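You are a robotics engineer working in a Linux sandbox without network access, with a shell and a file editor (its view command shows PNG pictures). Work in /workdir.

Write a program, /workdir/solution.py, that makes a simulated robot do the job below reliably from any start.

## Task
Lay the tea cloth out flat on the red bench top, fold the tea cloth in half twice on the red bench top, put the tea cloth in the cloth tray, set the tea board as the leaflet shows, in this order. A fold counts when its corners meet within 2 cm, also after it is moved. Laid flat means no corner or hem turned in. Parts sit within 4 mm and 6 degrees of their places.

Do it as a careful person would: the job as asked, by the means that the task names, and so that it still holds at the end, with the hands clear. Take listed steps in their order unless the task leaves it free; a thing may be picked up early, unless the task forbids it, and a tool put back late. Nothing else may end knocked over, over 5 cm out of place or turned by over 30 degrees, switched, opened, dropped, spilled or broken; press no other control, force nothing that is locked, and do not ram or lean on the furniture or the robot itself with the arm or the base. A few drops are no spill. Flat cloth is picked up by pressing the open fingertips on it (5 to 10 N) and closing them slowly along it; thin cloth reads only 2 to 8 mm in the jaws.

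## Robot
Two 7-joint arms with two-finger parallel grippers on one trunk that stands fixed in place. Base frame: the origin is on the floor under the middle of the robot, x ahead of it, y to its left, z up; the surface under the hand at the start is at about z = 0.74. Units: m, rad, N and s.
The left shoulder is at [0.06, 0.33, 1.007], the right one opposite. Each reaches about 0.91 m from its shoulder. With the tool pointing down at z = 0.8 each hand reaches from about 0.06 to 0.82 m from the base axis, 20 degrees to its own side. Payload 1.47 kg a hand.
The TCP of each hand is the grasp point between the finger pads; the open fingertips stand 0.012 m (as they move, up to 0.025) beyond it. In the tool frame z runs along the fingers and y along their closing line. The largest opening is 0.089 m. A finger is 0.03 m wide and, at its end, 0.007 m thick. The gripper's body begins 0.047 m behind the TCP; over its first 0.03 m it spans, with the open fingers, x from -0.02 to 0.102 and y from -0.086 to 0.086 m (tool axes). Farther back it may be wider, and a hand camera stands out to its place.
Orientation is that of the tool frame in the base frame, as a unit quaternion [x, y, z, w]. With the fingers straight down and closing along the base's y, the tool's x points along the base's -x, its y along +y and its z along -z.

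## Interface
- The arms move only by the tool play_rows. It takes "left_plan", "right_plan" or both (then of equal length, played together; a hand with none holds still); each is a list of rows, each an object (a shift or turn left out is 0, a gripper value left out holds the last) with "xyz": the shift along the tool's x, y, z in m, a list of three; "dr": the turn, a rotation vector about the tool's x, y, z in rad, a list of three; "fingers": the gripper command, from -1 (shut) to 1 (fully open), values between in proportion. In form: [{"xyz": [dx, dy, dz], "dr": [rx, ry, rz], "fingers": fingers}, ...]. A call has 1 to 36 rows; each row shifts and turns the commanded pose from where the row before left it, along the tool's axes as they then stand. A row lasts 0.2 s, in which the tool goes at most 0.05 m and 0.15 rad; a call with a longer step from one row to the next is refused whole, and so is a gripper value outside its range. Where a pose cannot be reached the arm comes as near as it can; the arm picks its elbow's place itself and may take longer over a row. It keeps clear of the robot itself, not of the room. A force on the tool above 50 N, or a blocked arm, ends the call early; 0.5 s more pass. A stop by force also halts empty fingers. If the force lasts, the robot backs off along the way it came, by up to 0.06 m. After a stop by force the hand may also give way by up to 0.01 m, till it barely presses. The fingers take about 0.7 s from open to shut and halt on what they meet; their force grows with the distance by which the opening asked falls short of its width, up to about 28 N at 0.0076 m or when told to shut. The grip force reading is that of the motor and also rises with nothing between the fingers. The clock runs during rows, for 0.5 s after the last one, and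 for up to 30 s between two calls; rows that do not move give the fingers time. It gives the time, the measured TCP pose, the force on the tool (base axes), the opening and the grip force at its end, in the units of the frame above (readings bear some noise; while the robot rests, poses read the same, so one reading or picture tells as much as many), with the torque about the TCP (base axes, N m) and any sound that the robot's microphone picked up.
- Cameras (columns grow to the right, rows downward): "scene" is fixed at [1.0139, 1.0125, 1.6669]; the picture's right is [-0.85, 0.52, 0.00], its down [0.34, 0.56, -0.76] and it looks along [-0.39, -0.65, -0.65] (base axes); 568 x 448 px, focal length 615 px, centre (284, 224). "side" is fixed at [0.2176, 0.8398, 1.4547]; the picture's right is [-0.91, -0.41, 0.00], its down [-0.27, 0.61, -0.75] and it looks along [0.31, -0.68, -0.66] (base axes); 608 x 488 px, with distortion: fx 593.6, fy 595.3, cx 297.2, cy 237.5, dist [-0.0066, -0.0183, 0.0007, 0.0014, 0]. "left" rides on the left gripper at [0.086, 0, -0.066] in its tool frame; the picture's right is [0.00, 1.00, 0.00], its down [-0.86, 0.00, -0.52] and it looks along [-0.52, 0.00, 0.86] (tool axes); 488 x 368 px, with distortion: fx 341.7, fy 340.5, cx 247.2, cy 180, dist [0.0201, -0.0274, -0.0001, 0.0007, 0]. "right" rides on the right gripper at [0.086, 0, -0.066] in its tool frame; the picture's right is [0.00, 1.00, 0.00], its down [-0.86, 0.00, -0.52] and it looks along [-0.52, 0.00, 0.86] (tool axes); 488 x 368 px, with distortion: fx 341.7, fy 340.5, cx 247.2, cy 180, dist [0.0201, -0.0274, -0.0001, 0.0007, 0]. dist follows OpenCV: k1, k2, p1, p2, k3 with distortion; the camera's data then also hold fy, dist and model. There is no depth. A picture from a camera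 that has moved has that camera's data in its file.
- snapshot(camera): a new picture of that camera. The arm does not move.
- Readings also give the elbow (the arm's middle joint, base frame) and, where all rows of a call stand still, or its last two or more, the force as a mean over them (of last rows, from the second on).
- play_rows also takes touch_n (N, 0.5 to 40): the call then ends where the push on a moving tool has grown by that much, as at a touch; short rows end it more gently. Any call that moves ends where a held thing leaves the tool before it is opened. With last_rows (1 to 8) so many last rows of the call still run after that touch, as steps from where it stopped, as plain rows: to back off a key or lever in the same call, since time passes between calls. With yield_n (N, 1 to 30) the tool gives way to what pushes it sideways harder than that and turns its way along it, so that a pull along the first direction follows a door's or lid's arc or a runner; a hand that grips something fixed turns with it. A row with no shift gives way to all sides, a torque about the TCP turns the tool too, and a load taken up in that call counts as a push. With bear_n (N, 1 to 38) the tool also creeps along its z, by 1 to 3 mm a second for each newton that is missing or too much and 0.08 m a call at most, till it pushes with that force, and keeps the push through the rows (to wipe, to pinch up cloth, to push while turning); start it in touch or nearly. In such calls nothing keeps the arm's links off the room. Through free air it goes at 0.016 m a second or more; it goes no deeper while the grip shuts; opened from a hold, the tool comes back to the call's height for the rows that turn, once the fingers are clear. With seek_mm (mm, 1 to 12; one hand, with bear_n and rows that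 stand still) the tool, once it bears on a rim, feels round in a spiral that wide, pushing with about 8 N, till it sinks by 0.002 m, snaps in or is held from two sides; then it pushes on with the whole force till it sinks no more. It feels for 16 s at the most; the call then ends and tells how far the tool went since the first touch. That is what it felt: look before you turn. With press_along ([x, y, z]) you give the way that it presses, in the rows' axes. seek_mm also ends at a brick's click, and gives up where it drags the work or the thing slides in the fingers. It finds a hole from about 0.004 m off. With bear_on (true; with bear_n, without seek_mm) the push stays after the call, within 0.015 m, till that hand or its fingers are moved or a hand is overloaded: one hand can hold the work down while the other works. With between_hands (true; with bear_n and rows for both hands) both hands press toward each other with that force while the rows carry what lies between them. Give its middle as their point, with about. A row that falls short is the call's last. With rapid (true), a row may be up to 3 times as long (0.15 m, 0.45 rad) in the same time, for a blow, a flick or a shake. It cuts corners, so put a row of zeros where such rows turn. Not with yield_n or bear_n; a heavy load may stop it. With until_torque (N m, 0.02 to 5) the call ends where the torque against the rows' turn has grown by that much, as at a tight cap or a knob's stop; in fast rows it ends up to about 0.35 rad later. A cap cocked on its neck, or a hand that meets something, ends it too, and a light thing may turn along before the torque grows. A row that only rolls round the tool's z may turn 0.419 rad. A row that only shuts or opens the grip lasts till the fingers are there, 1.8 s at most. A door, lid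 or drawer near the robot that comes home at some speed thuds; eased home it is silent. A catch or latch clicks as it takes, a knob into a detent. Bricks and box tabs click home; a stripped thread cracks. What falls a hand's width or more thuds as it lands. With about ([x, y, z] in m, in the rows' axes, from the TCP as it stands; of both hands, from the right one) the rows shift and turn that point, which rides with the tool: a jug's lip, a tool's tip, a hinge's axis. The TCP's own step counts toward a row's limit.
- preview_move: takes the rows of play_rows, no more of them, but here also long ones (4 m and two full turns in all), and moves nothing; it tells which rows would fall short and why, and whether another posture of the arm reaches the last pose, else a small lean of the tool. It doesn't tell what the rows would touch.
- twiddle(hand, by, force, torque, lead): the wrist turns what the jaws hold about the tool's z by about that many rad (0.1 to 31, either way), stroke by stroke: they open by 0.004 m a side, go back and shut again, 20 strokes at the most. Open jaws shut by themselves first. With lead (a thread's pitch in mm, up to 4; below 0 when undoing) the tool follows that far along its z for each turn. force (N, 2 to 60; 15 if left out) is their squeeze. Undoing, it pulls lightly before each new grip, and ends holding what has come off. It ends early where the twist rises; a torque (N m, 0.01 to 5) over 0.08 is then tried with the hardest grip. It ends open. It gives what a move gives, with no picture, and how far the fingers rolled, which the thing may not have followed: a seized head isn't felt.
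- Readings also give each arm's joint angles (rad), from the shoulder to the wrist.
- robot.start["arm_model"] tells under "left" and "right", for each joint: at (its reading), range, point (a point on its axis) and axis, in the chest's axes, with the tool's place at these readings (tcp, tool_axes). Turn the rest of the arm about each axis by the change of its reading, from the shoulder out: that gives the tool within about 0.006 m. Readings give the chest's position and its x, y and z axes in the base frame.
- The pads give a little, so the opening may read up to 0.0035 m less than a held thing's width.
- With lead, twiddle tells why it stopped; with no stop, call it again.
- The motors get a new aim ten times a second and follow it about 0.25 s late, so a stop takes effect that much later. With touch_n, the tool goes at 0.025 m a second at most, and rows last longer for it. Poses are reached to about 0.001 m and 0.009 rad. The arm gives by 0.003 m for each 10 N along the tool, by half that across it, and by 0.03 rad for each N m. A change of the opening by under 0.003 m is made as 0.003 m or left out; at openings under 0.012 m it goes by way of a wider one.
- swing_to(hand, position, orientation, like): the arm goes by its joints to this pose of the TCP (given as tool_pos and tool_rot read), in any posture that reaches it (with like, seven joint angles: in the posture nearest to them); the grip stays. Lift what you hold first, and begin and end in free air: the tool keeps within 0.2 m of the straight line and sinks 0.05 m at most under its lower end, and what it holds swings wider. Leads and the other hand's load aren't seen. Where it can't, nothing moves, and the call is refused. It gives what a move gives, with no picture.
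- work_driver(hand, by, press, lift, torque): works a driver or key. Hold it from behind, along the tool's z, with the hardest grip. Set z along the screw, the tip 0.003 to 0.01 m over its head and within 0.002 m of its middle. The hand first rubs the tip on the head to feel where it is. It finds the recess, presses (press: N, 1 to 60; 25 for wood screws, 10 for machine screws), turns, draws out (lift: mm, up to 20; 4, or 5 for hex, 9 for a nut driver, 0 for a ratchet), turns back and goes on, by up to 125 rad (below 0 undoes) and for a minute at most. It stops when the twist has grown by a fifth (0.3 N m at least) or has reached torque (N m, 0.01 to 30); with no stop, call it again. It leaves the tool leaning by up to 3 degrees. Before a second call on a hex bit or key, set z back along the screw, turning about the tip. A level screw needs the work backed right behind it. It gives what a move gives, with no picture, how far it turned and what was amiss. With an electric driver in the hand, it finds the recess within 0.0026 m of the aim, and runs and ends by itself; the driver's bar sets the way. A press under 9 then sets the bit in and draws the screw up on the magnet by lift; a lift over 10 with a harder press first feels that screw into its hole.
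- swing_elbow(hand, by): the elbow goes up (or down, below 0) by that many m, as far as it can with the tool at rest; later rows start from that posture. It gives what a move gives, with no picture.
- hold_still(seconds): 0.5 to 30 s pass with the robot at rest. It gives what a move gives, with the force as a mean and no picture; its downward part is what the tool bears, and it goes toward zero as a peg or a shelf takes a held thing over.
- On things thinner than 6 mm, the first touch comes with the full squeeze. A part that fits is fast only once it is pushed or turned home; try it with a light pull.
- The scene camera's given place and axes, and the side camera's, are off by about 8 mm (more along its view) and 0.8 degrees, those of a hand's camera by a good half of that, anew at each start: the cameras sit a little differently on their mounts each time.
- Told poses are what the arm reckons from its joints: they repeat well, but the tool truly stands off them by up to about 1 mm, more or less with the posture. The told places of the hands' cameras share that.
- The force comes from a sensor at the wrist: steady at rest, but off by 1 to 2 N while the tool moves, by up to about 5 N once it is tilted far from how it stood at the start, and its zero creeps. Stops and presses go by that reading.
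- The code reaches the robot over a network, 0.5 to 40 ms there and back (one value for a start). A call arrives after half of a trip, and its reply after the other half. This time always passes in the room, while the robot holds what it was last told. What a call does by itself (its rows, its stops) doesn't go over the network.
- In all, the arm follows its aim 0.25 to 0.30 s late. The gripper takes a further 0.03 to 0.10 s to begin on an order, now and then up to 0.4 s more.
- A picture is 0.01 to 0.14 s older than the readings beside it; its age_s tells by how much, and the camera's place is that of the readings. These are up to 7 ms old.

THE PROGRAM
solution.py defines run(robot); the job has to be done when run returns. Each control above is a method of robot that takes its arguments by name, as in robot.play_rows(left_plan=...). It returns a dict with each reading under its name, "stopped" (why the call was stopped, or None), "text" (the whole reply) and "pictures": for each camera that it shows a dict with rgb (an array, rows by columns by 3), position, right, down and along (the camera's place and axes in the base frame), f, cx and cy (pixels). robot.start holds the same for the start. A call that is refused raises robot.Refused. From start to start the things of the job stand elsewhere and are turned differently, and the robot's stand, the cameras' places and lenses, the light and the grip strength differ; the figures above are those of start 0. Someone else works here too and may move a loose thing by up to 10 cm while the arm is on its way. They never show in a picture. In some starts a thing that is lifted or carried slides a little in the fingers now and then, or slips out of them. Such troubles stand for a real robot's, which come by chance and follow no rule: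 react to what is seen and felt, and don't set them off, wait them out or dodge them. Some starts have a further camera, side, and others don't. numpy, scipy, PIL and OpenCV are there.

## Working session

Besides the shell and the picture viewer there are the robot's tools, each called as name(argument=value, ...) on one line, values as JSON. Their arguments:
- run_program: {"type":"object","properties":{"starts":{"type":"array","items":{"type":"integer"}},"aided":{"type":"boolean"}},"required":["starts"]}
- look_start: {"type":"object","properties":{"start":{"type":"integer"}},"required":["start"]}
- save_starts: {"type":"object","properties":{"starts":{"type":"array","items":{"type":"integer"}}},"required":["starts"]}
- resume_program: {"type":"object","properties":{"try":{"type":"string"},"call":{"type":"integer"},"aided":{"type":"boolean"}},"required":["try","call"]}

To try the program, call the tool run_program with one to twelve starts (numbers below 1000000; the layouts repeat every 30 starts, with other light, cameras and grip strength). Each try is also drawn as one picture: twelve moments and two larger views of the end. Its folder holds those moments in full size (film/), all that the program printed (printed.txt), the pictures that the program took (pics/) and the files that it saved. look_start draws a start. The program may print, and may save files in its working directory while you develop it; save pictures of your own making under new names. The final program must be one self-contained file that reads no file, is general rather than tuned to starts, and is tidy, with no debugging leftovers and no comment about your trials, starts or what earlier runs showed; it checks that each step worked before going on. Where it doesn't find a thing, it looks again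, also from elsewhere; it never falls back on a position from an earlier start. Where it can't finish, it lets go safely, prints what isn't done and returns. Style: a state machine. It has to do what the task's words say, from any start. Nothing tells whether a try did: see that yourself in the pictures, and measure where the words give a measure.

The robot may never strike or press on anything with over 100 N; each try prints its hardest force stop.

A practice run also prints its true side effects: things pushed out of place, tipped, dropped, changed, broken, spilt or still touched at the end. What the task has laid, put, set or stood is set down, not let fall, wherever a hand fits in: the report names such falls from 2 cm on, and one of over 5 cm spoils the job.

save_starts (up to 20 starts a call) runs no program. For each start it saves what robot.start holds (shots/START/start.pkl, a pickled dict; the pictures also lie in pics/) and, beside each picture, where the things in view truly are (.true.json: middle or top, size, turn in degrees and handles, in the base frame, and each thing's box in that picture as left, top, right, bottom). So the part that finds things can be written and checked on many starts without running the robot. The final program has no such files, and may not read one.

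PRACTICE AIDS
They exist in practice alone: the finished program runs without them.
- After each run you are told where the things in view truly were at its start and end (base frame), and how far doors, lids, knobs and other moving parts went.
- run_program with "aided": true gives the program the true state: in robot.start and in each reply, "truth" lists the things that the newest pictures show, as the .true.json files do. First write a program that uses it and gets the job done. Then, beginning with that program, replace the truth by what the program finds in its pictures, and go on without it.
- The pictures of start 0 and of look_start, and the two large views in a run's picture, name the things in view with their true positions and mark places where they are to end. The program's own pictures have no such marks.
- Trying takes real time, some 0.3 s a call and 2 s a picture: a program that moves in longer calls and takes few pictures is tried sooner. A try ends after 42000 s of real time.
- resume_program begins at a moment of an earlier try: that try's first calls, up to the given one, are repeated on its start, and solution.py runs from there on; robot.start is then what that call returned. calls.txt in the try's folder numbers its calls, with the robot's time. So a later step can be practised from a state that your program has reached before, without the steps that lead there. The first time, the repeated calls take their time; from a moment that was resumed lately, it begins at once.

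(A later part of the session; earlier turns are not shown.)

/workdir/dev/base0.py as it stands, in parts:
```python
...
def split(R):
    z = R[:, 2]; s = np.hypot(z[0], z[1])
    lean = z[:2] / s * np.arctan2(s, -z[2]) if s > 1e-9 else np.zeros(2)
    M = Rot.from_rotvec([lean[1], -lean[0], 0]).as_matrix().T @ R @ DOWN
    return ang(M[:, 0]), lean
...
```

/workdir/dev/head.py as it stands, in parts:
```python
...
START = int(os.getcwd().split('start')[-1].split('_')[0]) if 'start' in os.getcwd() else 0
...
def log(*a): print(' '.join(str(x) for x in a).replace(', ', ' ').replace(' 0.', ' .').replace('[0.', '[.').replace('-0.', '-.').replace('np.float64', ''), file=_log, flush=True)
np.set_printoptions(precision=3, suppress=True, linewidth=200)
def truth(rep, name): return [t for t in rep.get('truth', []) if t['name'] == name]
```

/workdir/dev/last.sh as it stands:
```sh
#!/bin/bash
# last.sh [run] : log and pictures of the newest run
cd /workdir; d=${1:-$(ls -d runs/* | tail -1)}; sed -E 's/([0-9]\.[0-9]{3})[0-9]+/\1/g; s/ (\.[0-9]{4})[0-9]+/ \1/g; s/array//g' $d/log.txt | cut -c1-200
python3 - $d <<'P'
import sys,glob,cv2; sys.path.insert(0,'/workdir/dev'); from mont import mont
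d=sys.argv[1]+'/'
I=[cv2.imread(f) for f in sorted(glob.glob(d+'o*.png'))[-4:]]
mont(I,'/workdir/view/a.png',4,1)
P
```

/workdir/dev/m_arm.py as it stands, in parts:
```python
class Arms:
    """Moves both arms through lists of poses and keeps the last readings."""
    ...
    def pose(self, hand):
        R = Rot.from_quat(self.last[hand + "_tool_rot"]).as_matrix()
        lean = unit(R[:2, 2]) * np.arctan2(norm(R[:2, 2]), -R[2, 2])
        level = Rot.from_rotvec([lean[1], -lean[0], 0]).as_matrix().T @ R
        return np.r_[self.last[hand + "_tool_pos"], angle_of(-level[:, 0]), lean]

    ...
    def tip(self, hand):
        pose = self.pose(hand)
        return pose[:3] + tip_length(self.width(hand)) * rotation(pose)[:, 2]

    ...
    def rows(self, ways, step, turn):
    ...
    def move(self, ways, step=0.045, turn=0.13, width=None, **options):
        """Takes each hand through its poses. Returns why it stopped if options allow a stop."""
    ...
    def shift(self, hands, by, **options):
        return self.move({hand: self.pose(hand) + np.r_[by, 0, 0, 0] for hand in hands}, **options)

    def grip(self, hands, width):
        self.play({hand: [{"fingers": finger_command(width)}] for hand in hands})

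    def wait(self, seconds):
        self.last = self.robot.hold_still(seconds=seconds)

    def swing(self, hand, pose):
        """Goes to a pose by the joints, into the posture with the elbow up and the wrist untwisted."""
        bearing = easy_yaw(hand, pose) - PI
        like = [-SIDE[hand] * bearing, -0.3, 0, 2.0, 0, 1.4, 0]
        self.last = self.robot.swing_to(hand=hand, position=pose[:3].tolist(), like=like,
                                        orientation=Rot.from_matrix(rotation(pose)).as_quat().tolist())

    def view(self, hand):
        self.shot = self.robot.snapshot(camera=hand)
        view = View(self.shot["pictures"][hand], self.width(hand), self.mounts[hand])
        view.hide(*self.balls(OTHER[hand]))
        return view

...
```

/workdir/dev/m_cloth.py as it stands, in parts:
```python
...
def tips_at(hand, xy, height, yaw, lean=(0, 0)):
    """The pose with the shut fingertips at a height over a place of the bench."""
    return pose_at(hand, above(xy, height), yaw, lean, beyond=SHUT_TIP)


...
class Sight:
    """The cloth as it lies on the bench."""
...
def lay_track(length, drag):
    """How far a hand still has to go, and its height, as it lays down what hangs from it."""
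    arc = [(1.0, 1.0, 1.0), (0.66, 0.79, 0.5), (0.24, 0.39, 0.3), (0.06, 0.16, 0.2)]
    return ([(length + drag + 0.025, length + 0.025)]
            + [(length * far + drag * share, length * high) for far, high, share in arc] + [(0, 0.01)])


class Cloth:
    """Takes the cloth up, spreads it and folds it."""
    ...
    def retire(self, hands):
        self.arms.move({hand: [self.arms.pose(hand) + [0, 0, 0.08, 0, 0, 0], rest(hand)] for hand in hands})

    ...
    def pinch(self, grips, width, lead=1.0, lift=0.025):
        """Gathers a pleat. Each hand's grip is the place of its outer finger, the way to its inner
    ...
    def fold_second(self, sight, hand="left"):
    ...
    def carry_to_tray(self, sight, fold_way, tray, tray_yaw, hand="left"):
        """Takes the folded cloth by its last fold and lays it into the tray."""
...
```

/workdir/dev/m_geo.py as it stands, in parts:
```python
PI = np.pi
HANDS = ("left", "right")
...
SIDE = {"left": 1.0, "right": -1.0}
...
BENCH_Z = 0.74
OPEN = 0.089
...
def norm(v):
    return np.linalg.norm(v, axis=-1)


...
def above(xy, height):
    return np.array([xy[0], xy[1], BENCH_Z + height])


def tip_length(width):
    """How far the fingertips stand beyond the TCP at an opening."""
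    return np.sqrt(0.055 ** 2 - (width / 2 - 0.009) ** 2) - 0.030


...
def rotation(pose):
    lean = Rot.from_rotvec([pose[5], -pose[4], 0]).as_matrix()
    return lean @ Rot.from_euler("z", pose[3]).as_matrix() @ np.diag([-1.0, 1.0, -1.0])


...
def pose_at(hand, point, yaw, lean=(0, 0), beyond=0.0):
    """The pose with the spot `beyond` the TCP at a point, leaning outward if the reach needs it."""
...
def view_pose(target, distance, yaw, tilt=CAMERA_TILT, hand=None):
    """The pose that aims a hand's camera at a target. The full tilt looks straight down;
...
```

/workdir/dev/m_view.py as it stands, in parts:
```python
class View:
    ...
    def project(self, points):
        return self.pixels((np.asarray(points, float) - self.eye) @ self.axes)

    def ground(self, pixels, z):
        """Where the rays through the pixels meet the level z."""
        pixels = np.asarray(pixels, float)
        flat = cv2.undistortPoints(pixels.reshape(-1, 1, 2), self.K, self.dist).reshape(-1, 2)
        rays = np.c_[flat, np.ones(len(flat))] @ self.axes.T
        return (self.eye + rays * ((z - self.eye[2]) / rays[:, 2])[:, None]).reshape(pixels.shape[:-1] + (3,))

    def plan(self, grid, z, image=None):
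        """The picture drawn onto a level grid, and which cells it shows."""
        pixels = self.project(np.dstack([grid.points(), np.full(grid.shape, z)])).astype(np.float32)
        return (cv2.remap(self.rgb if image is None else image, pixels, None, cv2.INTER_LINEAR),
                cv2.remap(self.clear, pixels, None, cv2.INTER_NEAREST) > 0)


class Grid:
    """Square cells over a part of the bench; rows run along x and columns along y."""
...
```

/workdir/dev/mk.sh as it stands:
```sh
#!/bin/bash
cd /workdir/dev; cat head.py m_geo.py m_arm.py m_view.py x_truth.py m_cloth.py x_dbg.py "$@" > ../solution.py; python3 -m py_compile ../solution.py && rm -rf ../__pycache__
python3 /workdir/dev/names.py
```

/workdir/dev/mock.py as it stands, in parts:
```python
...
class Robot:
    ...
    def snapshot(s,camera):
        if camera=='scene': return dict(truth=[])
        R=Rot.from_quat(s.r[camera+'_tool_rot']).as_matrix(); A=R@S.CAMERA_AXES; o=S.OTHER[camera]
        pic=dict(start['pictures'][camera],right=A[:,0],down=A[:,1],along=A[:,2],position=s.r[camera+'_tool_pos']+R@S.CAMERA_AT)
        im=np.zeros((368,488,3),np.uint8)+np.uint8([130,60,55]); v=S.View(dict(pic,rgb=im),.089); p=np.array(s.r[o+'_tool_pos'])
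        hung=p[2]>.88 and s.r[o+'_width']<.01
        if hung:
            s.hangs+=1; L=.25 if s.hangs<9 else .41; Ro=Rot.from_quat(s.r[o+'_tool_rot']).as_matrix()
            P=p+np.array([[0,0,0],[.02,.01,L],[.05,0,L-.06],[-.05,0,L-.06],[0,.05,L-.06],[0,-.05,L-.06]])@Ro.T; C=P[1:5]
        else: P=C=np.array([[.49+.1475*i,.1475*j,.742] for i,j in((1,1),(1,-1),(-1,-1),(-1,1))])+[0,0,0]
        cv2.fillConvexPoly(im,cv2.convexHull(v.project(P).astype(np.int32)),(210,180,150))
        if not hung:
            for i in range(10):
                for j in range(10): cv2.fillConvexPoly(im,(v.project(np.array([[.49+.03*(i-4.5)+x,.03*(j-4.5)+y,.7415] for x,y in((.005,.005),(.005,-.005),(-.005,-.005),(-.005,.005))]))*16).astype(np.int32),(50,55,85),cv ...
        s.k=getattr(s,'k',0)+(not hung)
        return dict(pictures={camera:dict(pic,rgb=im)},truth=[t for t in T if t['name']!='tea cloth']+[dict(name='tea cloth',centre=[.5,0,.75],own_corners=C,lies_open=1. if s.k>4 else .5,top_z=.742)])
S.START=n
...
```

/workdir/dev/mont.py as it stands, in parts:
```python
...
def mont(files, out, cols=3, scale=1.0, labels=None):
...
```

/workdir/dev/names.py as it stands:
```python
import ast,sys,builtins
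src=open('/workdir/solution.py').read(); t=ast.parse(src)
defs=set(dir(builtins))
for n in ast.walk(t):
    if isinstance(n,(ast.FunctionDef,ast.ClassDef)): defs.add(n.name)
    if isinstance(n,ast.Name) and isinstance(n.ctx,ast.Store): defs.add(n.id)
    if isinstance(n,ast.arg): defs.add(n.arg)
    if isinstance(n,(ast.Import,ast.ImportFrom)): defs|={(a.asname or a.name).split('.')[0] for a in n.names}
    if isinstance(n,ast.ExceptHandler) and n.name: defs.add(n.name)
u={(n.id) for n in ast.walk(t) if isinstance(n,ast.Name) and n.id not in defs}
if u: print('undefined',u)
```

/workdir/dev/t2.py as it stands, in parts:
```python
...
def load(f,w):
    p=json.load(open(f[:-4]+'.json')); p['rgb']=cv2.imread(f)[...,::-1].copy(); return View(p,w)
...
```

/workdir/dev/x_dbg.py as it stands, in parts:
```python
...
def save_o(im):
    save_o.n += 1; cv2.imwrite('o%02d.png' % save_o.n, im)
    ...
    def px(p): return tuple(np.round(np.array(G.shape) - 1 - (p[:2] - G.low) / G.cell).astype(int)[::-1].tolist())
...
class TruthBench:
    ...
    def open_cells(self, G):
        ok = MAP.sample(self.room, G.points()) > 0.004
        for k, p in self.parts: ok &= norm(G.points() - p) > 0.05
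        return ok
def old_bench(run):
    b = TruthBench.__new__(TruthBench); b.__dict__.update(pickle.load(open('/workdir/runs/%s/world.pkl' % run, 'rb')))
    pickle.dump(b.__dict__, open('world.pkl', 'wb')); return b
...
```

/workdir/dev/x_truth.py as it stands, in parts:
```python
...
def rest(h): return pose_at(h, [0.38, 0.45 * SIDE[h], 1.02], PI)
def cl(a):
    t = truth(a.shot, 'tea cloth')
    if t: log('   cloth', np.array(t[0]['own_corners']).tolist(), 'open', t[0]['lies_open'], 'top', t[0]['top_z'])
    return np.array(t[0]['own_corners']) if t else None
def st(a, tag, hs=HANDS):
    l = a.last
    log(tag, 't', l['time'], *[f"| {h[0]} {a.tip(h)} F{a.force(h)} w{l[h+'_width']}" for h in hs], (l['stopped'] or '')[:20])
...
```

```bash
cd /workdir; dev/last.sh | cut -c1-330; grep -E "^0?\.(44|5|56) " runs/021_start54/log.txt | cut -c1-340 | head -0
```

```text
   cloth [[.359 -.106 .747] [.652 -.108 .746] [.653 .189 .741] [.356 .188 .741]] open 1.0 top .749
  o1 sides [.293 .294 .296 .295] area 1.007 cuts [.007 .006 .002 .003] true [.294 .293 .297 .297] [.417 .419]
0.44 -.12 ['every row is in reach' 'every row is in reach']
0.44 .0 ['every row is in reach' 'every row is in reach']
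0.44 .12 ['every row is in reach' 'every row is in reach']
0.44 .24 ['every row is in reach' "right hand would fall short: row 14 (row 14: the arm would meet the robot's body; short by .026 m and .0 rad; another posture of the arm reaches the"]
0.5 -.12 ['every row is in reach' 'every row is in reach']
0.5 .0 ['every row is in reach' 'every row is in reach']
0.5 .12 ['every row is in reach' 'every row is in reach']
0.5 .24 ['every row is in reach' 'every row is in reach']
0.56 -.12 ['every row is in reach' 'every row is in reach']
0.56 .0 ['every row is in reach' 'every row is in reach']
0.56 .12 ['every row is in reach' 'every row is in reach']
0.56 .24 ['every row is in reach' 'every row is in reach']
fold line {'left': ([.503 .176]) 'right': ([ .505 -.094])}
held t 286.7 | l [.501 .177 .744] F[-.1  .   .6] w0.003 | r [ .505 -.094  .744] F[.2 .2 .4] w0.003 
   cloth [[.674 -.092 .774] [.693 -.097 .773] [.692 .201 .769] [.691 .202 .774]] open .11 top .905
joints [1.356 .817 -.728 2.784 .284 -.949 2.299] [1.96 1.161 -1.155 2.616 -.14 -.506 3.081]
   cloth [[.613 -.091 .741] [.615 -.095 .753] [.617 .202 .744] [.612 .205 .743]] open .49 top .766
  o2 sides [.136 .3   .136 .296] area .475 cuts [ .005  .003 -.     .005] true [.296 .013 .297 .006] [.293 .3  ]
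SHORT left [ .548  .055  .796 -3.13   .     .   ] [ .529  .098  .895 -3.136 -.002 -.002] [3.065 -1.269 -1.611 1.171 1.868 -1.651 -2.035]
aw} .008):
           ~~~~~~~~~~~~~~~^^^^^^^^^^^^^^^^^^^^^^^^^^^^^^^^^^^^^^^^^
  File "solution.py" line 839 in pinch_fold
    self.pinch({hand: (middles[hand] + way * (aside - .0335) way yaws[hand]) for hand in todo} .06 0 .008)
    ~~~~~~~~~~^^^^^^^^^^^^^^^^^^^^^^^^^^^^^^^^^^^^^^^^^^^^^^^^^^^^^^^^^^^^^^^^^^^^^^^^^^^^^^^^^^^^^^^^^^^^^^^^^^^^
  File "solution.py" line 631 in pinch
    arms.move(ways width=width)
    ~~~~~~~~~^^^^^^^^^^^^^^^^^^^
  File "solution.py" line 184 in move
    raise Trouble("the %s hand fell short" % hand)
<run_path>.Trouble: the left hand fell short
```

View /workdir/view/a.png

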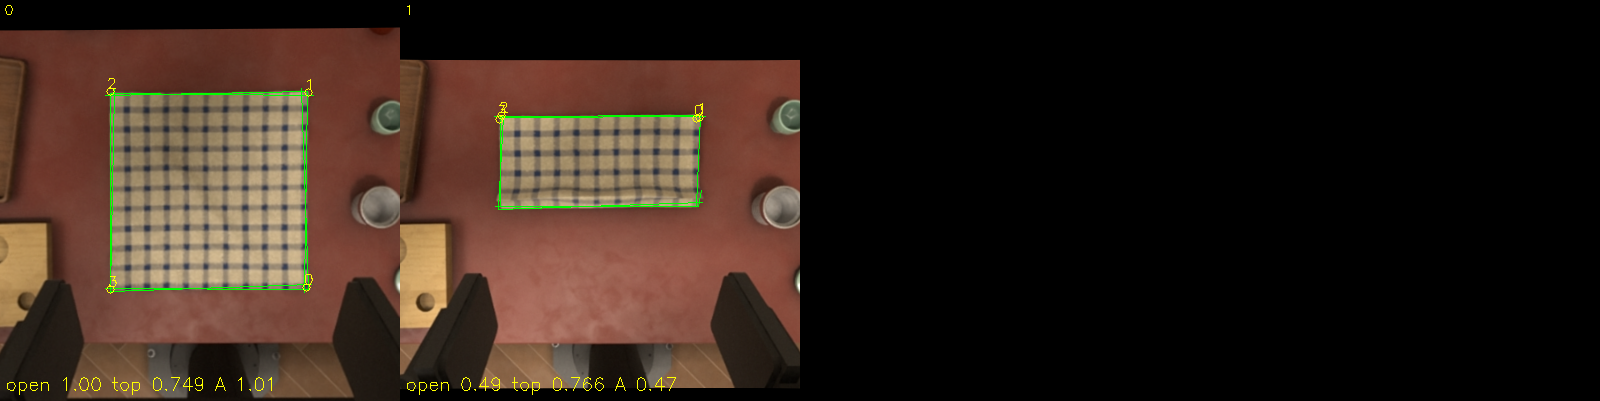

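```bash
cd /workdir; tail -14 runs/021_start54/calls.txt | cut -c1-150
cat > dev/e14.py <<'E'
def pat(c, places, yaw):
    a = c.arms
    a.move({h: [pose_at(h, above(p, z), yaw, beyond=tip_length(OPEN)) for z in (0.1, 0.035)] for h, p in places.items()}, width=OPEN)
    a.shift(places, [0, 0, -0.04], step=0.008, touch_n=5)
    a.wait(0.5); st(a, 'pat')
    a.shift(places, [0, 0, 0.05], step=0.02); c.retire(places)
def go(robot):
    a = Arms(robot); b = old_bench('017_start%d' % START); c = Cloth(a, b)
    a.mounts = pickle.load(open('/workdir/runs/020_start54/mounts.pkl', 'rb'))
    def look(d=0.53):
        s = c.look('left', distance=d); a.move({'left': rest('left')}); return s
    for h in HANDS: a.swing(h, rest(h)); log(a.last[h + '_joint angles'])
    s = look(0.45)
    m = s.quad.mean(0); x = s.quad[:, 0].min() + 0.004
    pat(c, {h: np.array([x, m[1] + SIDE[h] * 0.09]) for h in HANDS}, PI)
    s = look(0.45)
    if not c.fold_second(s): return
    s = look(0.4)
    t = truth(b.W, 'cloth tray')[0]; tray = np.array(t['centre'][:2])
    c.carry_to_tray(s, np.array([0, -1.0]), tray, np.radians(t['yaw']))
    a.move({'left': view_pose(above(tray, 0), 0.4, PI)}, width=OPEN); v = a.view('left'); cl(a); save_o(cv2.resize(v.rgb[::-1, ::-1, ::-1][:, 60:428], (400, 400)))
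E
dev/mk.sh e14.py; python3 dev/mock.py 54 2>&1 | tail -4 | cut -c1-220
```

```text
169 279.0 s play_rows
170 281.3 s play_rows
171 285.8 s play_rows
172 286.7 s play_rows
173 290.0 s play_rows
174 290.0 s snapshot
175 294.5 s play_rows
176 295.4 s play_rows
177 297.6 s play_rows
178 301.9 s play_rows
179 305.2 s play_rows
180 305.3 s snapshot
181 308.5 s play_rows
182 311.0 s play_rows
held t 50.3 | l [.489 .121 .756] F[. . .] w0.003 
joints [1.335 -.515 -.937 2.183 -.422 1.306 -2.56] [1.499 -.38 -.888 1.988 -.297 1.407 -2.443]
   cloth [[.6375 .1475 .742] [.6375 -.1475 .742] [.3425 -.1475 .742] [.3425 .1475 .742]] open .5 top .742
calls 32 time 64.9
```

resume_program(try="runs/021_start54", call=181, aided=true)

```text
start 54: the program ran to its end; ended at 396 s after 38 calls; force stops 0; side effects: none; picture: runs/022_start54/film.png
truly, at the start (base frame, m): tea cloth middle [0.564, 0.074, 0.756], its own corners [[0.572, 0.166, 0.745], [0.509, 0.107, 0.742], [0.489, 0.039, 0.751], [0.618, 0.04, 0.741]], 25% lying open; red bench top top [0.675, 0.08, 0.74], turned -90.0 degrees; tray top [0.604, 0.427, 0.745], turned -98.0 degrees; tea board middle [0.38, 0.402, 0.751], turned -89.0 degrees; brewing pot middle [0.358, -0.353, 0.771], turned -105.0 degrees; leaf caddy middle [0.76, -0.22, 0.772], turned 23.0 degrees; tasting cup middle [0.332, 0.196, 0.759], turned 97.0 degrees; tasting cup middle [0.605, -0.215, 0.759], turned 14.0 degrees; tasting cup middle [0.357, 0.045, 0.759], turned -95.0 degrees; tasting cup middle [0.635, -0.443, 0.759], turned -17.0 degrees; tea strainer middle [0.478, -0.196, 0.762], turned -110.0 degrees; pot lid middle [0.369, -0.26, 0.755], turned 165.0 degrees; cloth tray middle [0.604, 0.427, 0.749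], turned -98.0 degrees
truly, at the end (base frame, m): tea cloth middle [0.635, 0.398, 0.76], its own corners [[0.641, 0.279, 0.741], [0.702, 0.477, 0.753], [0.698, 0.48, 0.747], [0.631, 0.289, 0.741]], 30% lying open; red bench top top [0.675, 0.08, 0.74], turned -90.0 degrees; tray top [0.604, 0.427, 0.745], turned -98.0 degrees; tea board middle [0.38, 0.402, 0.751], turned -89.0 degrees; brewing pot middle [0.358, -0.353, 0.771], turned -105.0 degrees; leaf caddy middle [0.76, -0.22, 0.772], turned 23.0 degrees; tasting cup middle [0.331, 0.582, 0.759], turned 166.0 degrees; tasting cup middle [0.605, -0.215, 0.759], turned 14.0 degrees; tasting cup middle [0.449, -0.275, 0.759], turned -123.0 degrees; tasting cup middle [0.635, -0.443, 0.759], turned -17.0 degrees; tea strainer middle [0.478, -0.196, 0.762], turned -110.0 degrees; pot lid middle [0.369, -0.26, 0.755], turned 165.0 degrees; cloth tray middle [0.604, 0.427, 0.749], turned -98.0 degrees
```

```bash
cd /workdir; dev/last.sh | cut -c1-230
```

```text
[-.23 -.469 -.105 2.332 -.051 1.278 -.314]
[-.244 -.469 -.096 2.332 -.044 1.276 -.316]
   cloth [[.613 -.091 .741] [.615 -.095 .753] [.617 .202 .744] [.612 .205 .743]] open .49 top .766
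  o1 sides [.137 .299 .137 .297] area .476 cuts [.006 .004 .    .004] true [.296 .013 .297 .006] [.293 .3  ]
pat t 330.0 | l [.483 .146 .752] F[-.12  .49  .51] w0.088 | r [ .481 -.036  .751] F[.16 .21 .03] w0.088 
   cloth [[.607 -.087 .741] [.612 -.093 .749] [.615 .201 .744] [.61 .202 .742]] open .48 top .762
  o2 sides [.293 .14  .294 .141] area .479 cuts [.004 .001 .005 .002] true [.289 .011 .294 .005] [.288 .295]
held t 352.6 | l [.545 .057 .745] F[.  .4 .5] w0.003 
   cloth [[.548 -.095 .759] [.551 -.109 .771] [.563 -.078 .778] [.546 -.076 .76]] open .08 top .919
joints [-.618 .63 .796 2.265 1.04 .614 -.88] [-.204 -.466 -.122 2.327 -.059 1.281 -.297]
   cloth [[.548 -.039 .742] [.558 -.026 .749] [.567 -.006 .741] [.547 -.037 .741]] open .26 top .778
  o3 sides [.148 .155 .14  .164] area .267 cuts [.004 .003 .019 .001] true [.002 .018 .023 .037] [.038 .017]
held t 379.8 | l [.487 .094 .764] F[-.1  .4  .5] w0.002 
   cloth [[.639 .274 .741] [.718 .474 .751] [.704 .483 .759] [.629 .287 .741]] open .18 top .902
joints [-2.26 -.595 2.019 2.47 2.258 .768 -.637] [-.204 -.466 -.122 2.327 -.059 1.281 -.295]
   cloth [[.641 .279 .741] [.702 .477 .753] [.698 .48 .747] [.631 .289 .741]] open .3 top .792
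```

View /workdir/view/a.png

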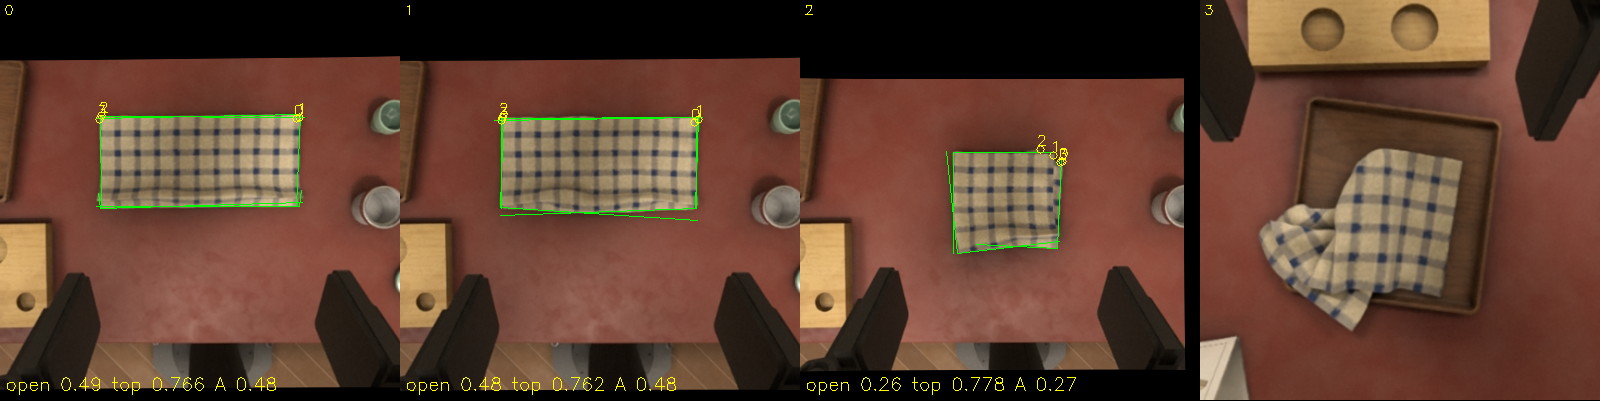

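```bash
cd /workdir
cat >> dev/x_dbg.py <<'E'
def variant():
    f = '/workdir/dev/variant.txt'; n = int(open(f).read())
    if 'runs' in os.getcwd(): open(f, 'w').write(str(n + 1))
    log('variant', n); return n
def spread(a, tag=''):
    t = truth(a.shot, 'tea cloth')
    if not t: return log(tag, 'not seen')
    C = np.array(t[0]['own_corners']); D = C[:, None] - C[None]
    log(tag, 'max2d %.0f max3d %.0f' % (1000 * norm(D[..., :2]).max(), 1000 * norm(D).max()), np.round(1000 * (C - [*C.mean(0)[:2], .74])).astype(int).tolist(), 'top', t[0]['top_z'])
def side_shot(a, h, tag=''):
    v = a.view(h); spread(a, tag); save_o(cv2.resize(v.rgb[:300, 60:428, ::-1], (400, 326)))
def top_shot(a, h, p, tag='', d=0.3):
    a.move({h: view_pose(above(p, 0), d, PI, hand=h)}, width=OPEN); v = a.view(h); spread(a, tag)
    G = Grid(np.asarray(p) - 0.13, np.asarray(p) + 0.13, 0.0008); im = v.plan(G, BENCH_Z + 0.005)[0][::-1, ::-1, ::-1].copy()
    for t in truth(a.shot, 'tea cloth'):
        for k, q in enumerate(np.array(t['own_corners'])):
            q = v.ground(v.project(q), BENCH_Z + 0.005); px = tuple(np.round(np.array(G.shape) - 1 - (q[:2] - G.low) / G.cell).astype(int)[::-1].tolist())
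            cv2.circle(im, px, 2, (0, 255, 255), -1); cv2.putText(im, str(k), (px[0] + 3, px[1] - 3), 0, 0.4, (0, 255, 255), 1)
    save_o(im); return v
E
cat > dev/e15.py <<'E'
def go(robot):
    a = Arms(robot); b = old_bench('017_start%d' % START); c = Cloth(a, b); V = variant()
    a.mounts = pickle.load(open('/workdir/runs/020_start54/mounts.pkl', 'rb'))
    for h in HANDS: a.swing(h, rest(h))
    a.move({'left': view_pose(above(c.zone, 0), 0.45, PI)}); s = Sight(a.view('left'), c.grid, b.open_cells(c.grid)); a.move({'left': rest('left')})
    h, g = 'left', 'right'
    off, width, force = [(0.0, 0.06, 9), (0.045, 0.06, 9), (-0.035, 0.06, 9), (0, 0.08, 9)][V]
    centre = s.quad.mean(0) + [off, 0]; way = np.array([0, -1.0]); yaw = PI
    c.pinch({h: (centre - way * (width / 2 + 0.0035), way, yaw)}, width, 0, 0.008)
    trail = np.array([-1.0, 0]); yaw = PI / 2; end = np.array([0.5, 0.05 + off]); lean = 0.7
    track = lay_track(0.13, 0.03)
    P = [tips_at(h, end + trail * far, max(high, 0.02), yaw, trail * lean * (1 - (high - 0.01) / track[0][1])) for far, high in track]
    a.move({h: [tips_at(h, a.tip(h), 0.185, PI), P[0] + [0, 0, 0.03, 0, 0, 0], P[0]]}, step=0.03)
    a.move({g: view_pose(above([0.39, 0.05], 0.06), 0.3, PI / 2, -0.6)}, width=OPEN); side_shot(a, g, 'hang')
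    for k in (1, 2, 3):
        a.move({h: P[k]}, step=0.02); side_shot(a, g, 'p%d' % k)
    a.move({h: P[4:]}, step=0.02); a.grip([h], 0.016)
    a.move({h: a.pose(h) - np.r_[0.05 * rotation(a.pose(h))[:, 2], 0, 0, 0]}, step=0.015); side_shot(a, g, 'free')
    c.retire(HANDS); top_shot(a, h, [0.44, 0.05], 'end')
E
echo 0 > dev/variant.txt; dev/mk.sh e15.py; python3 dev/mock.py 54 2>&1 | tail -8 | cut -c1-220
```

```text
held t 13.799999999999997 | l [.49  .003 .739] F[. . .] w0.003 
hang max2d 100 max3d 100 [[3 -15 -70] [16 -45 -10] [16 55 -10] [-34 5 -8]] top .742
p1 max2d 100 max3d 100 [[-2 -15 -91] [17 -45 -33] [17 55 -33] [-32 5 -26]] top .742
p2 max2d 417 max3d 417 [[147 148 2] [147 -148 2] [-147 -148 2] [-147 148 2]] top .742
p3 max2d 417 max3d 417 [[147 148 2] [147 -148 2] [-147 -148 2] [-147 148 2]] top .742
free max2d 417 max3d 417 [[147 148 2] [147 -148 2] [-147 -148 2] [-147 148 2]] top .742
end max2d 417 max3d 417 [[147 148 2] [147 -148 2] [-147 -148 2] [-147 148 2]] top .742
calls 18 time 35.0
```

resume_program(try="runs/021_start54", call=181, aided=true)

```text
start 54: the program ran to its end; ended at 355 s after 23 calls; force stops 0; side effects: none; picture: runs/023_start54/film.png
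truly, at the start (base frame, m): tea cloth middle [0.564, 0.074, 0.756], its own corners [[0.572, 0.166, 0.745], [0.509, 0.107, 0.742], [0.489, 0.039, 0.751], [0.618, 0.04, 0.741]], 25% lying open; red bench top top [0.675, 0.08, 0.74], turned -90.0 degrees; tray top [0.604, 0.427, 0.745], turned -98.0 degrees; tea board middle [0.38, 0.402, 0.751], turned -89.0 degrees; brewing pot middle [0.358, -0.353, 0.771], turned -105.0 degrees; leaf caddy middle [0.76, -0.22, 0.772], turned 23.0 degrees; tasting cup middle [0.332, 0.196, 0.759], turned 97.0 degrees; tasting cup middle [0.605, -0.215, 0.759], turned 14.0 degrees; tasting cup middle [0.357, 0.045, 0.759], turned -95.0 degrees; tasting cup middle [0.635, -0.443, 0.759], turned -17.0 degrees; tea strainer middle [0.478, -0.196, 0.762], turned -110.0 degrees; pot lid middle [0.369, -0.26, 0.755], turned 165.0 degrees; cloth tray middle [0.604, 0.427, 0.749], turned -98.0 degrees
truly, at the end (base frame, m): tea cloth middle [0.449, 0.055, 0.746], its own corners [[0.368, 0.001, 0.742], [0.373, -0.004, 0.748], [0.396, -0.03, 0.741], [0.37, -0.002, 0.741]], 27% lying open; red bench top top [0.675, 0.08, 0.74], turned -90.0 degrees; tray top [0.604, 0.427, 0.745], turned -98.0 degrees; tea board middle [0.38, 0.402, 0.751], turned -89.0 degrees; brewing pot middle [0.358, -0.353, 0.771], turned -105.0 degrees; leaf caddy middle [0.76, -0.22, 0.772], turned 23.0 degrees; tasting cup middle [0.331, 0.582, 0.759], turned 166.0 degrees; tasting cup middle [0.605, -0.215, 0.759], turned 14.0 degrees; tasting cup middle [0.449, -0.275, 0.759], turned -123.0 degrees; tasting cup middle [0.635, -0.443, 0.759], turned -17.0 degrees; tea strainer middle [0.478, -0.196, 0.762], turned -110.0 degrees; pot lid middle [0.369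, -0.26, 0.755], turned 165.0 degrees; leaflet middle [0.875, 0.063, 0.873], turned -81.0 degrees; cloth tray middle [0.604, 0.427, 0.749], turned -98.0 degrees
```

resume_program(try="runs/021_start54", call=181, aided=true)

```text
start 54: the program ran to its end; ended at 368 s after 25 calls; force stops 0; side effects: none; picture: runs/024_start54/film.png
truly, at the start (base frame, m): tea cloth middle [0.564, 0.074, 0.756], its own corners [[0.572, 0.166, 0.745], [0.509, 0.107, 0.742], [0.489, 0.039, 0.751], [0.618, 0.04, 0.741]], 25% lying open; red bench top top [0.675, 0.08, 0.74], turned -90.0 degrees; tray top [0.604, 0.427, 0.745], turned -98.0 degrees; tea board middle [0.38, 0.402, 0.751], turned -89.0 degrees; brewing pot middle [0.358, -0.353, 0.771], turned -105.0 degrees; leaf caddy middle [0.76, -0.22, 0.772], turned 23.0 degrees; tasting cup middle [0.332, 0.196, 0.759], turned 97.0 degrees; tasting cup middle [0.605, -0.215, 0.759], turned 14.0 degrees; tasting cup middle [0.357, 0.045, 0.759], turned -95.0 degrees; tasting cup middle [0.635, -0.443, 0.759], turned -17.0 degrees; tea strainer middle [0.478, -0.196, 0.762], turned -110.0 degrees; pot lid middle [0.369, -0.26, 0.755], turned 165.0 degrees; cloth tray middle [0.604, 0.427, 0.749], turned -98.0 degrees
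truly, at the end (base frame, m): tea cloth middle [0.444, 0.131, 0.748], its own corners [[0.39, 0.045, 0.741], [0.389, 0.054, 0.747], [0.403, 0.047, 0.741], [0.381, 0.063, 0.741]], 26% lying open; red bench top top [0.675, 0.08, 0.74], turned -90.0 degrees; tray top [0.604, 0.427, 0.745], turned -98.0 degrees; tea board middle [0.38, 0.402, 0.751], turned -89.0 degrees; brewing pot middle [0.358, -0.353, 0.771], turned -105.0 degrees; leaf caddy middle [0.76, -0.22, 0.772], turned 23.0 degrees; tasting cup middle [0.331, 0.582, 0.759], turned 166.0 degrees; tasting cup middle [0.605, -0.215, 0.759], turned 14.0 degrees; tasting cup middle [0.449, -0.275, 0.759], turned -123.0 degrees; tasting cup middle [0.635, -0.443, 0.759], turned -17.0 degrees; tea strainer middle [0.478, -0.196, 0.762], turned -110.0 degrees; pot lid middle [0.369, -0.26, 0.755], turned 165.0 degrees
```

resume_program(try="runs/021_start54", call=181, aided=true)

```text
start 54: the program ran to its end; ended at 353 s after 23 calls; force stops 0; side effects: none; picture: runs/025_start54/film.png
truly, at the start (base frame, m): tea cloth middle [0.564, 0.074, 0.756], its own corners [[0.572, 0.166, 0.745], [0.509, 0.107, 0.742], [0.489, 0.039, 0.751], [0.618, 0.04, 0.741]], 25% lying open; red bench top top [0.675, 0.08, 0.74], turned -90.0 degrees; tray top [0.604, 0.427, 0.745], turned -98.0 degrees; tea board middle [0.38, 0.402, 0.751], turned -89.0 degrees; brewing pot middle [0.358, -0.353, 0.771], turned -105.0 degrees; leaf caddy middle [0.76, -0.22, 0.772], turned 23.0 degrees; tasting cup middle [0.332, 0.196, 0.759], turned 97.0 degrees; tasting cup middle [0.605, -0.215, 0.759], turned 14.0 degrees; tasting cup middle [0.357, 0.045, 0.759], turned -95.0 degrees; tasting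 cup middle [0.635, -0.443, 0.759], turned -17.0 degrees; tea strainer middle [0.478, -0.196, 0.762], turned -110.0 degrees; pot lid middle [0.369, -0.26, 0.755], turned 165.0 degrees; cloth tray middle [0.604, 0.427, 0.749], turned -98.0 degrees
truly, at the end (base frame, m): tea cloth middle [0.447, 0.003, 0.747], its own corners [[0.354, -0.032, 0.741], [0.354, -0.036, 0.753], [0.377, -0.057, 0.742], [0.372, -0.023, 0.741]], 26% lying open; red bench top top [0.675, 0.08, 0.74], turned -90.0 degrees; tray top [0.604, 0.427, 0.745], turned -98.0 degrees; tea board middle [0.38, 0.402, 0.751], turned -89.0 degrees; brewing pot middle [0.358, -0.353, 0.771], turned -105.0 degrees; leaf caddy middle [0.76, -0.22, 0.772], turned 23.0 degrees; tasting cup middle [0.331, 0.582, 0.759], turned 166.0 degrees; tasting cup middle [0.605, -0.215, 0.759], turned 14.0 degrees; tasting cup middle [0.449, -0.275, 0.759], turned -123.0 degrees; tasting cup middle [0.635, -0.443, 0.759], turned -17.0 degrees; tea strainer middle [0.478, -0.196, 0.762], turned -110.0 degrees; pot lid middle [0.369, -0.26, 0.755], turned 165.0 degrees; leaflet middle [0.875, 0.063, 0.873], turned -81.0 degrees; cloth tray middle [0.604, 0.427, 0.749], turned -98.0 degrees
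```

```bash
cd /workdir; cat > dev/rows.sh <<'E'
#!/bin/bash
# rows.sh N cols scale : logs and o*.png of the newest N runs
cd /workdir; D=$(ls -d runs/* | tail -$1)
for d in $D; do echo "== $d"; sed -E 's/([0-9]\.[0-9]{3})[0-9]+/\1/g; s/ (\.[0-9]{4})[0-9]+/ \1/g; s/array//g' $d/log.txt | cut -c1-170; done
python3 - $2 $3 $D <<'P'
import sys,glob,cv2,numpy as np; sys.path.insert(0,'/workdir/dev'); from mont import mont
cols=int(sys.argv[1]); F=[];L=[]
for d in sys.argv[3:]:
    f=sorted(glob.glob(d+'/o*.png')); f+=['']*(-len(f)%cols); F+=f; L+=[d[5:8]+' '+x.split('/')[-1][:-4] for x in f]
mont([f if f else np.zeros((9,9,3),np.uint8) for f in F],'view/a.png',cols,float(sys.argv[2]),L)
P
E
chmod +x dev/rows.sh; dev/rows.sh 3 6 0.75
```

```text
== runs/023_start54
variant 0
held t 338.1 | l [.548 .056 .745] F[.3 .2 .7] w0.005 
hang max2d 57 max3d 59 [[-6 6 20] [-28 15 26] [13 -24 42] [22 3 21]] top .921
p1 max2d 55 max3d 57 [[-8 6 1] [-27 14 2] [15 -22 14] [20 3 3]] top .893
p2 max2d 49 max3d 49 [[-9 7 1] [-16 5 5] [28 -17 1] [-2 6 1]] top .867
p3 max2d 43 max3d 43 [[-10 8 1] [-8 4 9] [22 -20 1] [-3 6 1]] top .814
free max2d 42 max3d 42 [[-9 10 2] [-4 5 8] [19 -21 1] [-7 7 1]] top .782
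SHORT left [.38  .45  1.02  3.142 .    .   ] [ .547  .051  .876  1.571 -.694 -.001] [.33 1.262 .335 .372 .019 2.143 -1.028]
 recent call last):
  File "solution.py" line 926 in run
    try: go(robot)
         ~~^^^^^^^
  File "solution.py" line 966 in go
    c.retire(HANDS); top_shot(a h [.44 .05] 'end')
    ~~~~~~~~^^^^^^^
  File "solution.py" line 618 in retire
    self.arms.move({hand: [self.arms.pose(hand) + [0 0 .08 0 0 0] rest(hand)] for hand in hands})
    ~~~~~~~~~~~~~~^^^^^^^^^^^^^^^^^^^^^^^^^^^^^^^^^^^^^^^^^^^^^^^^^^^^^^^^^^^^^^^^^^^^^^^^^^^^^^^^^^^^^^
  File "solution.py" line 184 in move
    raise Trouble("the %s hand fell short" % hand)
<run_path>.Trouble: the left hand fell short

== runs/024_start54
variant 1
held t 343.8 | l [.594 .055 .744] F[-.1  .5  .4] w0.004 
hang max2d 56 max3d 58 [[-1 -15 45] [-34 18 43] [14 -6 48] [20 2 30]] top .921
p1 max2d 61 max3d 62 [[-3 -10 15] [-39 5 17] [19 -7 21] [22 11 5]] top .895
p2 max2d 66 max3d 66 [[-3 -8 7] [-34 0 4] [32 2 1] [3 7 1]] top .867
p3 max2d 40 max3d 40 [[-11 -8 1] [-14 0 7] [26 -2 2] [-2 9 1]] top .813
free max2d 27 max3d 27 [[-1 -7 1] [-2 2 7] [12 -5 1] [-10 11 1]] top .784
end max2d 27 max3d 27 [[-1 -7 1] [-2 2 7] [12 -5 1] [-10 11 1]] top .784
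== runs/025_start54
variant 2
held t 336.1 | l [.515 .057 .745] F[.2 .2 .8] w0.003 
hang max2d 57 max3d 58 [[-9 7 5] [-25 9 8] [22 -23 19] [13 6 3]] top .923
p1 max2d 76 max3d 76 [[-10 5 1] [-34 12 1] [34 -22 1] [10 4 1]] top .898
p2 max2d 55 max3d 55 [[-16 3 1] [-20 1 6] [31 -20 1] [5 15 1]] top .87
p3 max2d 43 max3d 44 [[-13 4 1] [-15 1 11] [22 -21 1] [7 14 1]] top .814
free max2d 34 max3d 34 [[-10 5 1] [-10 1 13] [13 -20 2] [8 14 1]] top .777
SHORT left [.38  .45  1.02  3.142 .    .   ] [ .537  .017  .838  1.572 -.691  .001] [.372 1.311 .368 .396 .002 2.056 -.986]
 recent call last):
  File "solution.py" line 926 in run
    try: go(robot)
         ~~^^^^^^^
  File "solution.py" line 966 in go
    c.retire(HANDS); top_shot(a h [.44 .05] 'end')
    ~~~~~~~~^^^^^^^
  File "solution.py" line 618 in retire
    self.arms.move({hand: [self.arms.pose(hand) + [0 0 .08 0 0 0] rest(hand)] for hand in hands})
    ~~~~~~~~~~~~~~^^^^^^^^^^^^^^^^^^^^^^^^^^^^^^^^^^^^^^^^^^^^^^^^^^^^^^^^^^^^^^^^^^^^^^^^^^^^^^^^^^^^^^
  File "solution.py" line 184 in move
    raise Trouble("the %s hand fell short" % hand)
<run_path>.Trouble: the left hand fell short
```

View /workdir/view/a.png

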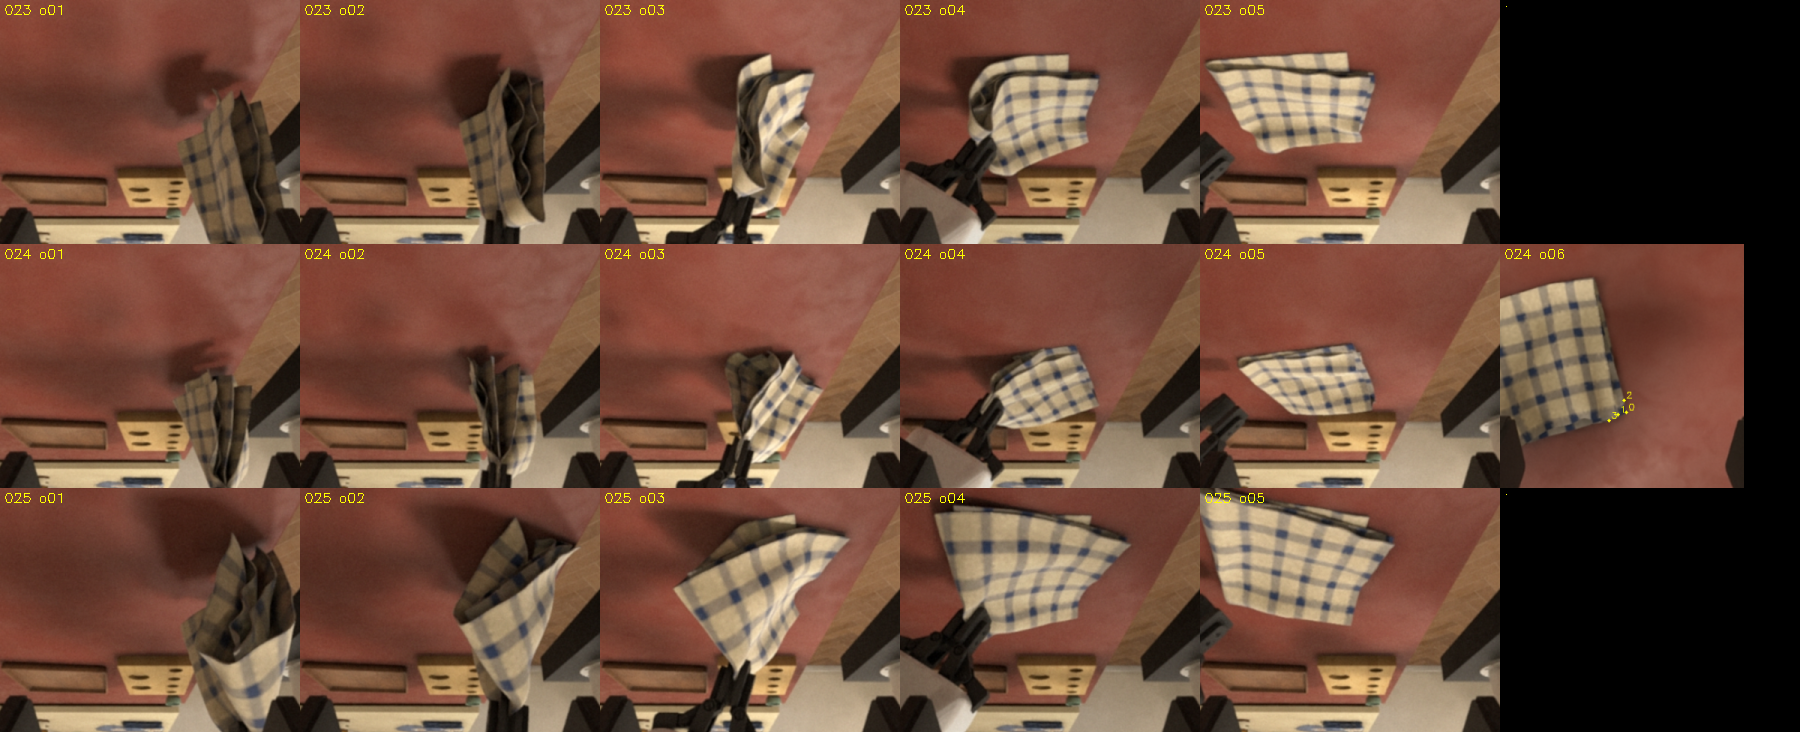

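```bash
cd /workdir; cat > dev/e16.py <<'E'
def go(robot):
    a = Arms(robot); b = old_bench('017_start%d' % START); c = Cloth(a, b)
    a.mounts = pickle.load(open('/workdir/runs/020_start54/mounts.pkl', 'rb'))
    for h in HANDS: a.swing(h, rest(h))
    def edge_on():
        a.move({'right': [view_pose(above([0.52, -0.09], 0.1), 0.2, PI / 2, -0.5), view_pose(above([0.52, -0.09], 0.01), 0.2, PI / 2, -0.62)]}, width=OPEN)
        v = a.view('right'); cl(a); save_o(cv2.resize(v.rgb[::-1, ::-1, ::-1][90:250, 104:384], None, fx=2, fy=2)); a.move({'right': rest('right')})
    edge_on()
    places = {h: np.array([0.484, 0.055 + SIDE[h] * 0.09]) for h in HANDS}
    a.move({h: [pose_at(h, above(p, z), PI, beyond=tip_length(OPEN)) for z in (0.1, 0.035)] for h, p in places.items()}, width=OPEN)
    a.shift(places, [0, 0, -0.04], step=0.008, touch_n=5); a.wait(8); a.shift(places, [0, 0, 0.05], step=0.02); c.retire(places)
    edge_on()
    places = {h: np.array([0.53, 0.055 + SIDE[h] * 0.09]) for h in HANDS}
    a.move({h: [pose_at(h, above(p, z), PI, beyond=tip_length(OPEN)) for z in (0.1, 0.005)] for h, p in places.items()}, width=OPEN)
    a.shift(places, [-0.085, 0, 0], step=0.01); a.shift(places, [0, 0, 0.05], step=0.02); c.retire(places)
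    edge_on()
E
dev/mk.sh e16.py; python3 dev/mock.py 54 2>&1 | tail -2 | cut -c1-220
```

```text
   cloth [[.6375 .1475 .742] [.6375 -.1475 .742] [.3425 -.1475 .742] [.3425 .1475 .742]] open .5 top .742
calls 17 time 38.80000000000001
```

resume_program(try="runs/021_start54", call=181, aided=true)

```text
start 54: the program ran to its end; ended at 372 s after 20 calls; force stops 0; side effects: none; picture: runs/026_start54/film.png
truly, at the start (base frame, m): tea cloth middle [0.564, 0.074, 0.756], its own corners [[0.572, 0.166, 0.745], [0.509, 0.107, 0.742], [0.489, 0.039, 0.751], [0.618, 0.04, 0.741]], 25% lying open; red bench top top [0.675, 0.08, 0.74], turned -90.0 degrees; tray top [0.604, 0.427, 0.745], turned -98.0 degrees; tea board middle [0.38, 0.402, 0.751], turned -89.0 degrees; brewing pot middle [0.358, -0.353, 0.771], turned -105.0 degrees; leaf caddy middle [0.76, -0.22, 0.772], turned 23.0 degrees; tasting cup middle [0.332, 0.196, 0.759], turned 97.0 degrees; tasting cup middle [0.605, -0.215, 0.759], turned 14.0 degrees; tasting cup middle [0.357, 0.045, 0.759], turned -95.0 degrees; tasting cup middle [0.635, -0.443, 0.759], turned -17.0 degrees; tea strainer middle [0.478, -0.196, 0.762], turned -110.0 degrees; pot lid middle [0.369, -0.26, 0.755], turned 165.0 degrees; cloth tray middle [0.604, 0.427, 0.749], turned -98.0 degrees
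truly, at the end (base frame, m): tea cloth middle [0.476, 0.052, 0.743], its own corners [[0.541, -0.102, 0.741], [0.533, -0.096, 0.749], [0.533, 0.202, 0.742], [0.564, 0.192, 0.748]], 53% lying open; red bench top top [0.675, 0.08, 0.74], turned -90.0 degrees; tray top [0.604, 0.427, 0.745], turned -98.0 degrees; tea board middle [0.38, 0.402, 0.751], turned -89.0 degrees; brewing pot middle [0.358, -0.353, 0.771], turned -105.0 degrees; leaf caddy middle [0.76, -0.22, 0.772], turned 23.0 degrees; tasting cup middle [0.331, 0.582, 0.759], turned 166.0 degrees; tasting cup middle [0.605, -0.215, 0.759], turned 14.0 degrees; tasting cup middle [0.449, -0.275, 0.759], turned -123.0 degrees; tasting cup middle [0.635, -0.443, 0.759], turned -17.0 degrees; tea strainer middle [0.478, -0.196, 0.762], turned -110.0 degrees; pot lid middle [0.369, -0.26, 0.755], turned 165.0 degrees; cloth tray middle [0.604, 0.427, 0.749], turned -98.0 degrees
```

```bash
cd /workdir; dev/rows.sh 1 3 1
```

```text
== runs/026_start54
   cloth [[.613 -.091 .741] [.615 -.095 .753] [.617 .202 .744] [.612 .205 .743]] open .49 top .766
   cloth [[.614 -.088 .741] [.617 -.092 .752] [.612 .202 .743] [.605 .201 .742]] open .47 top .763
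   cloth [[.541 -.102 .741] [.533 -.096 .749] [.533 .202 .742] [.564 .192 .748]] open .53 top .763
```

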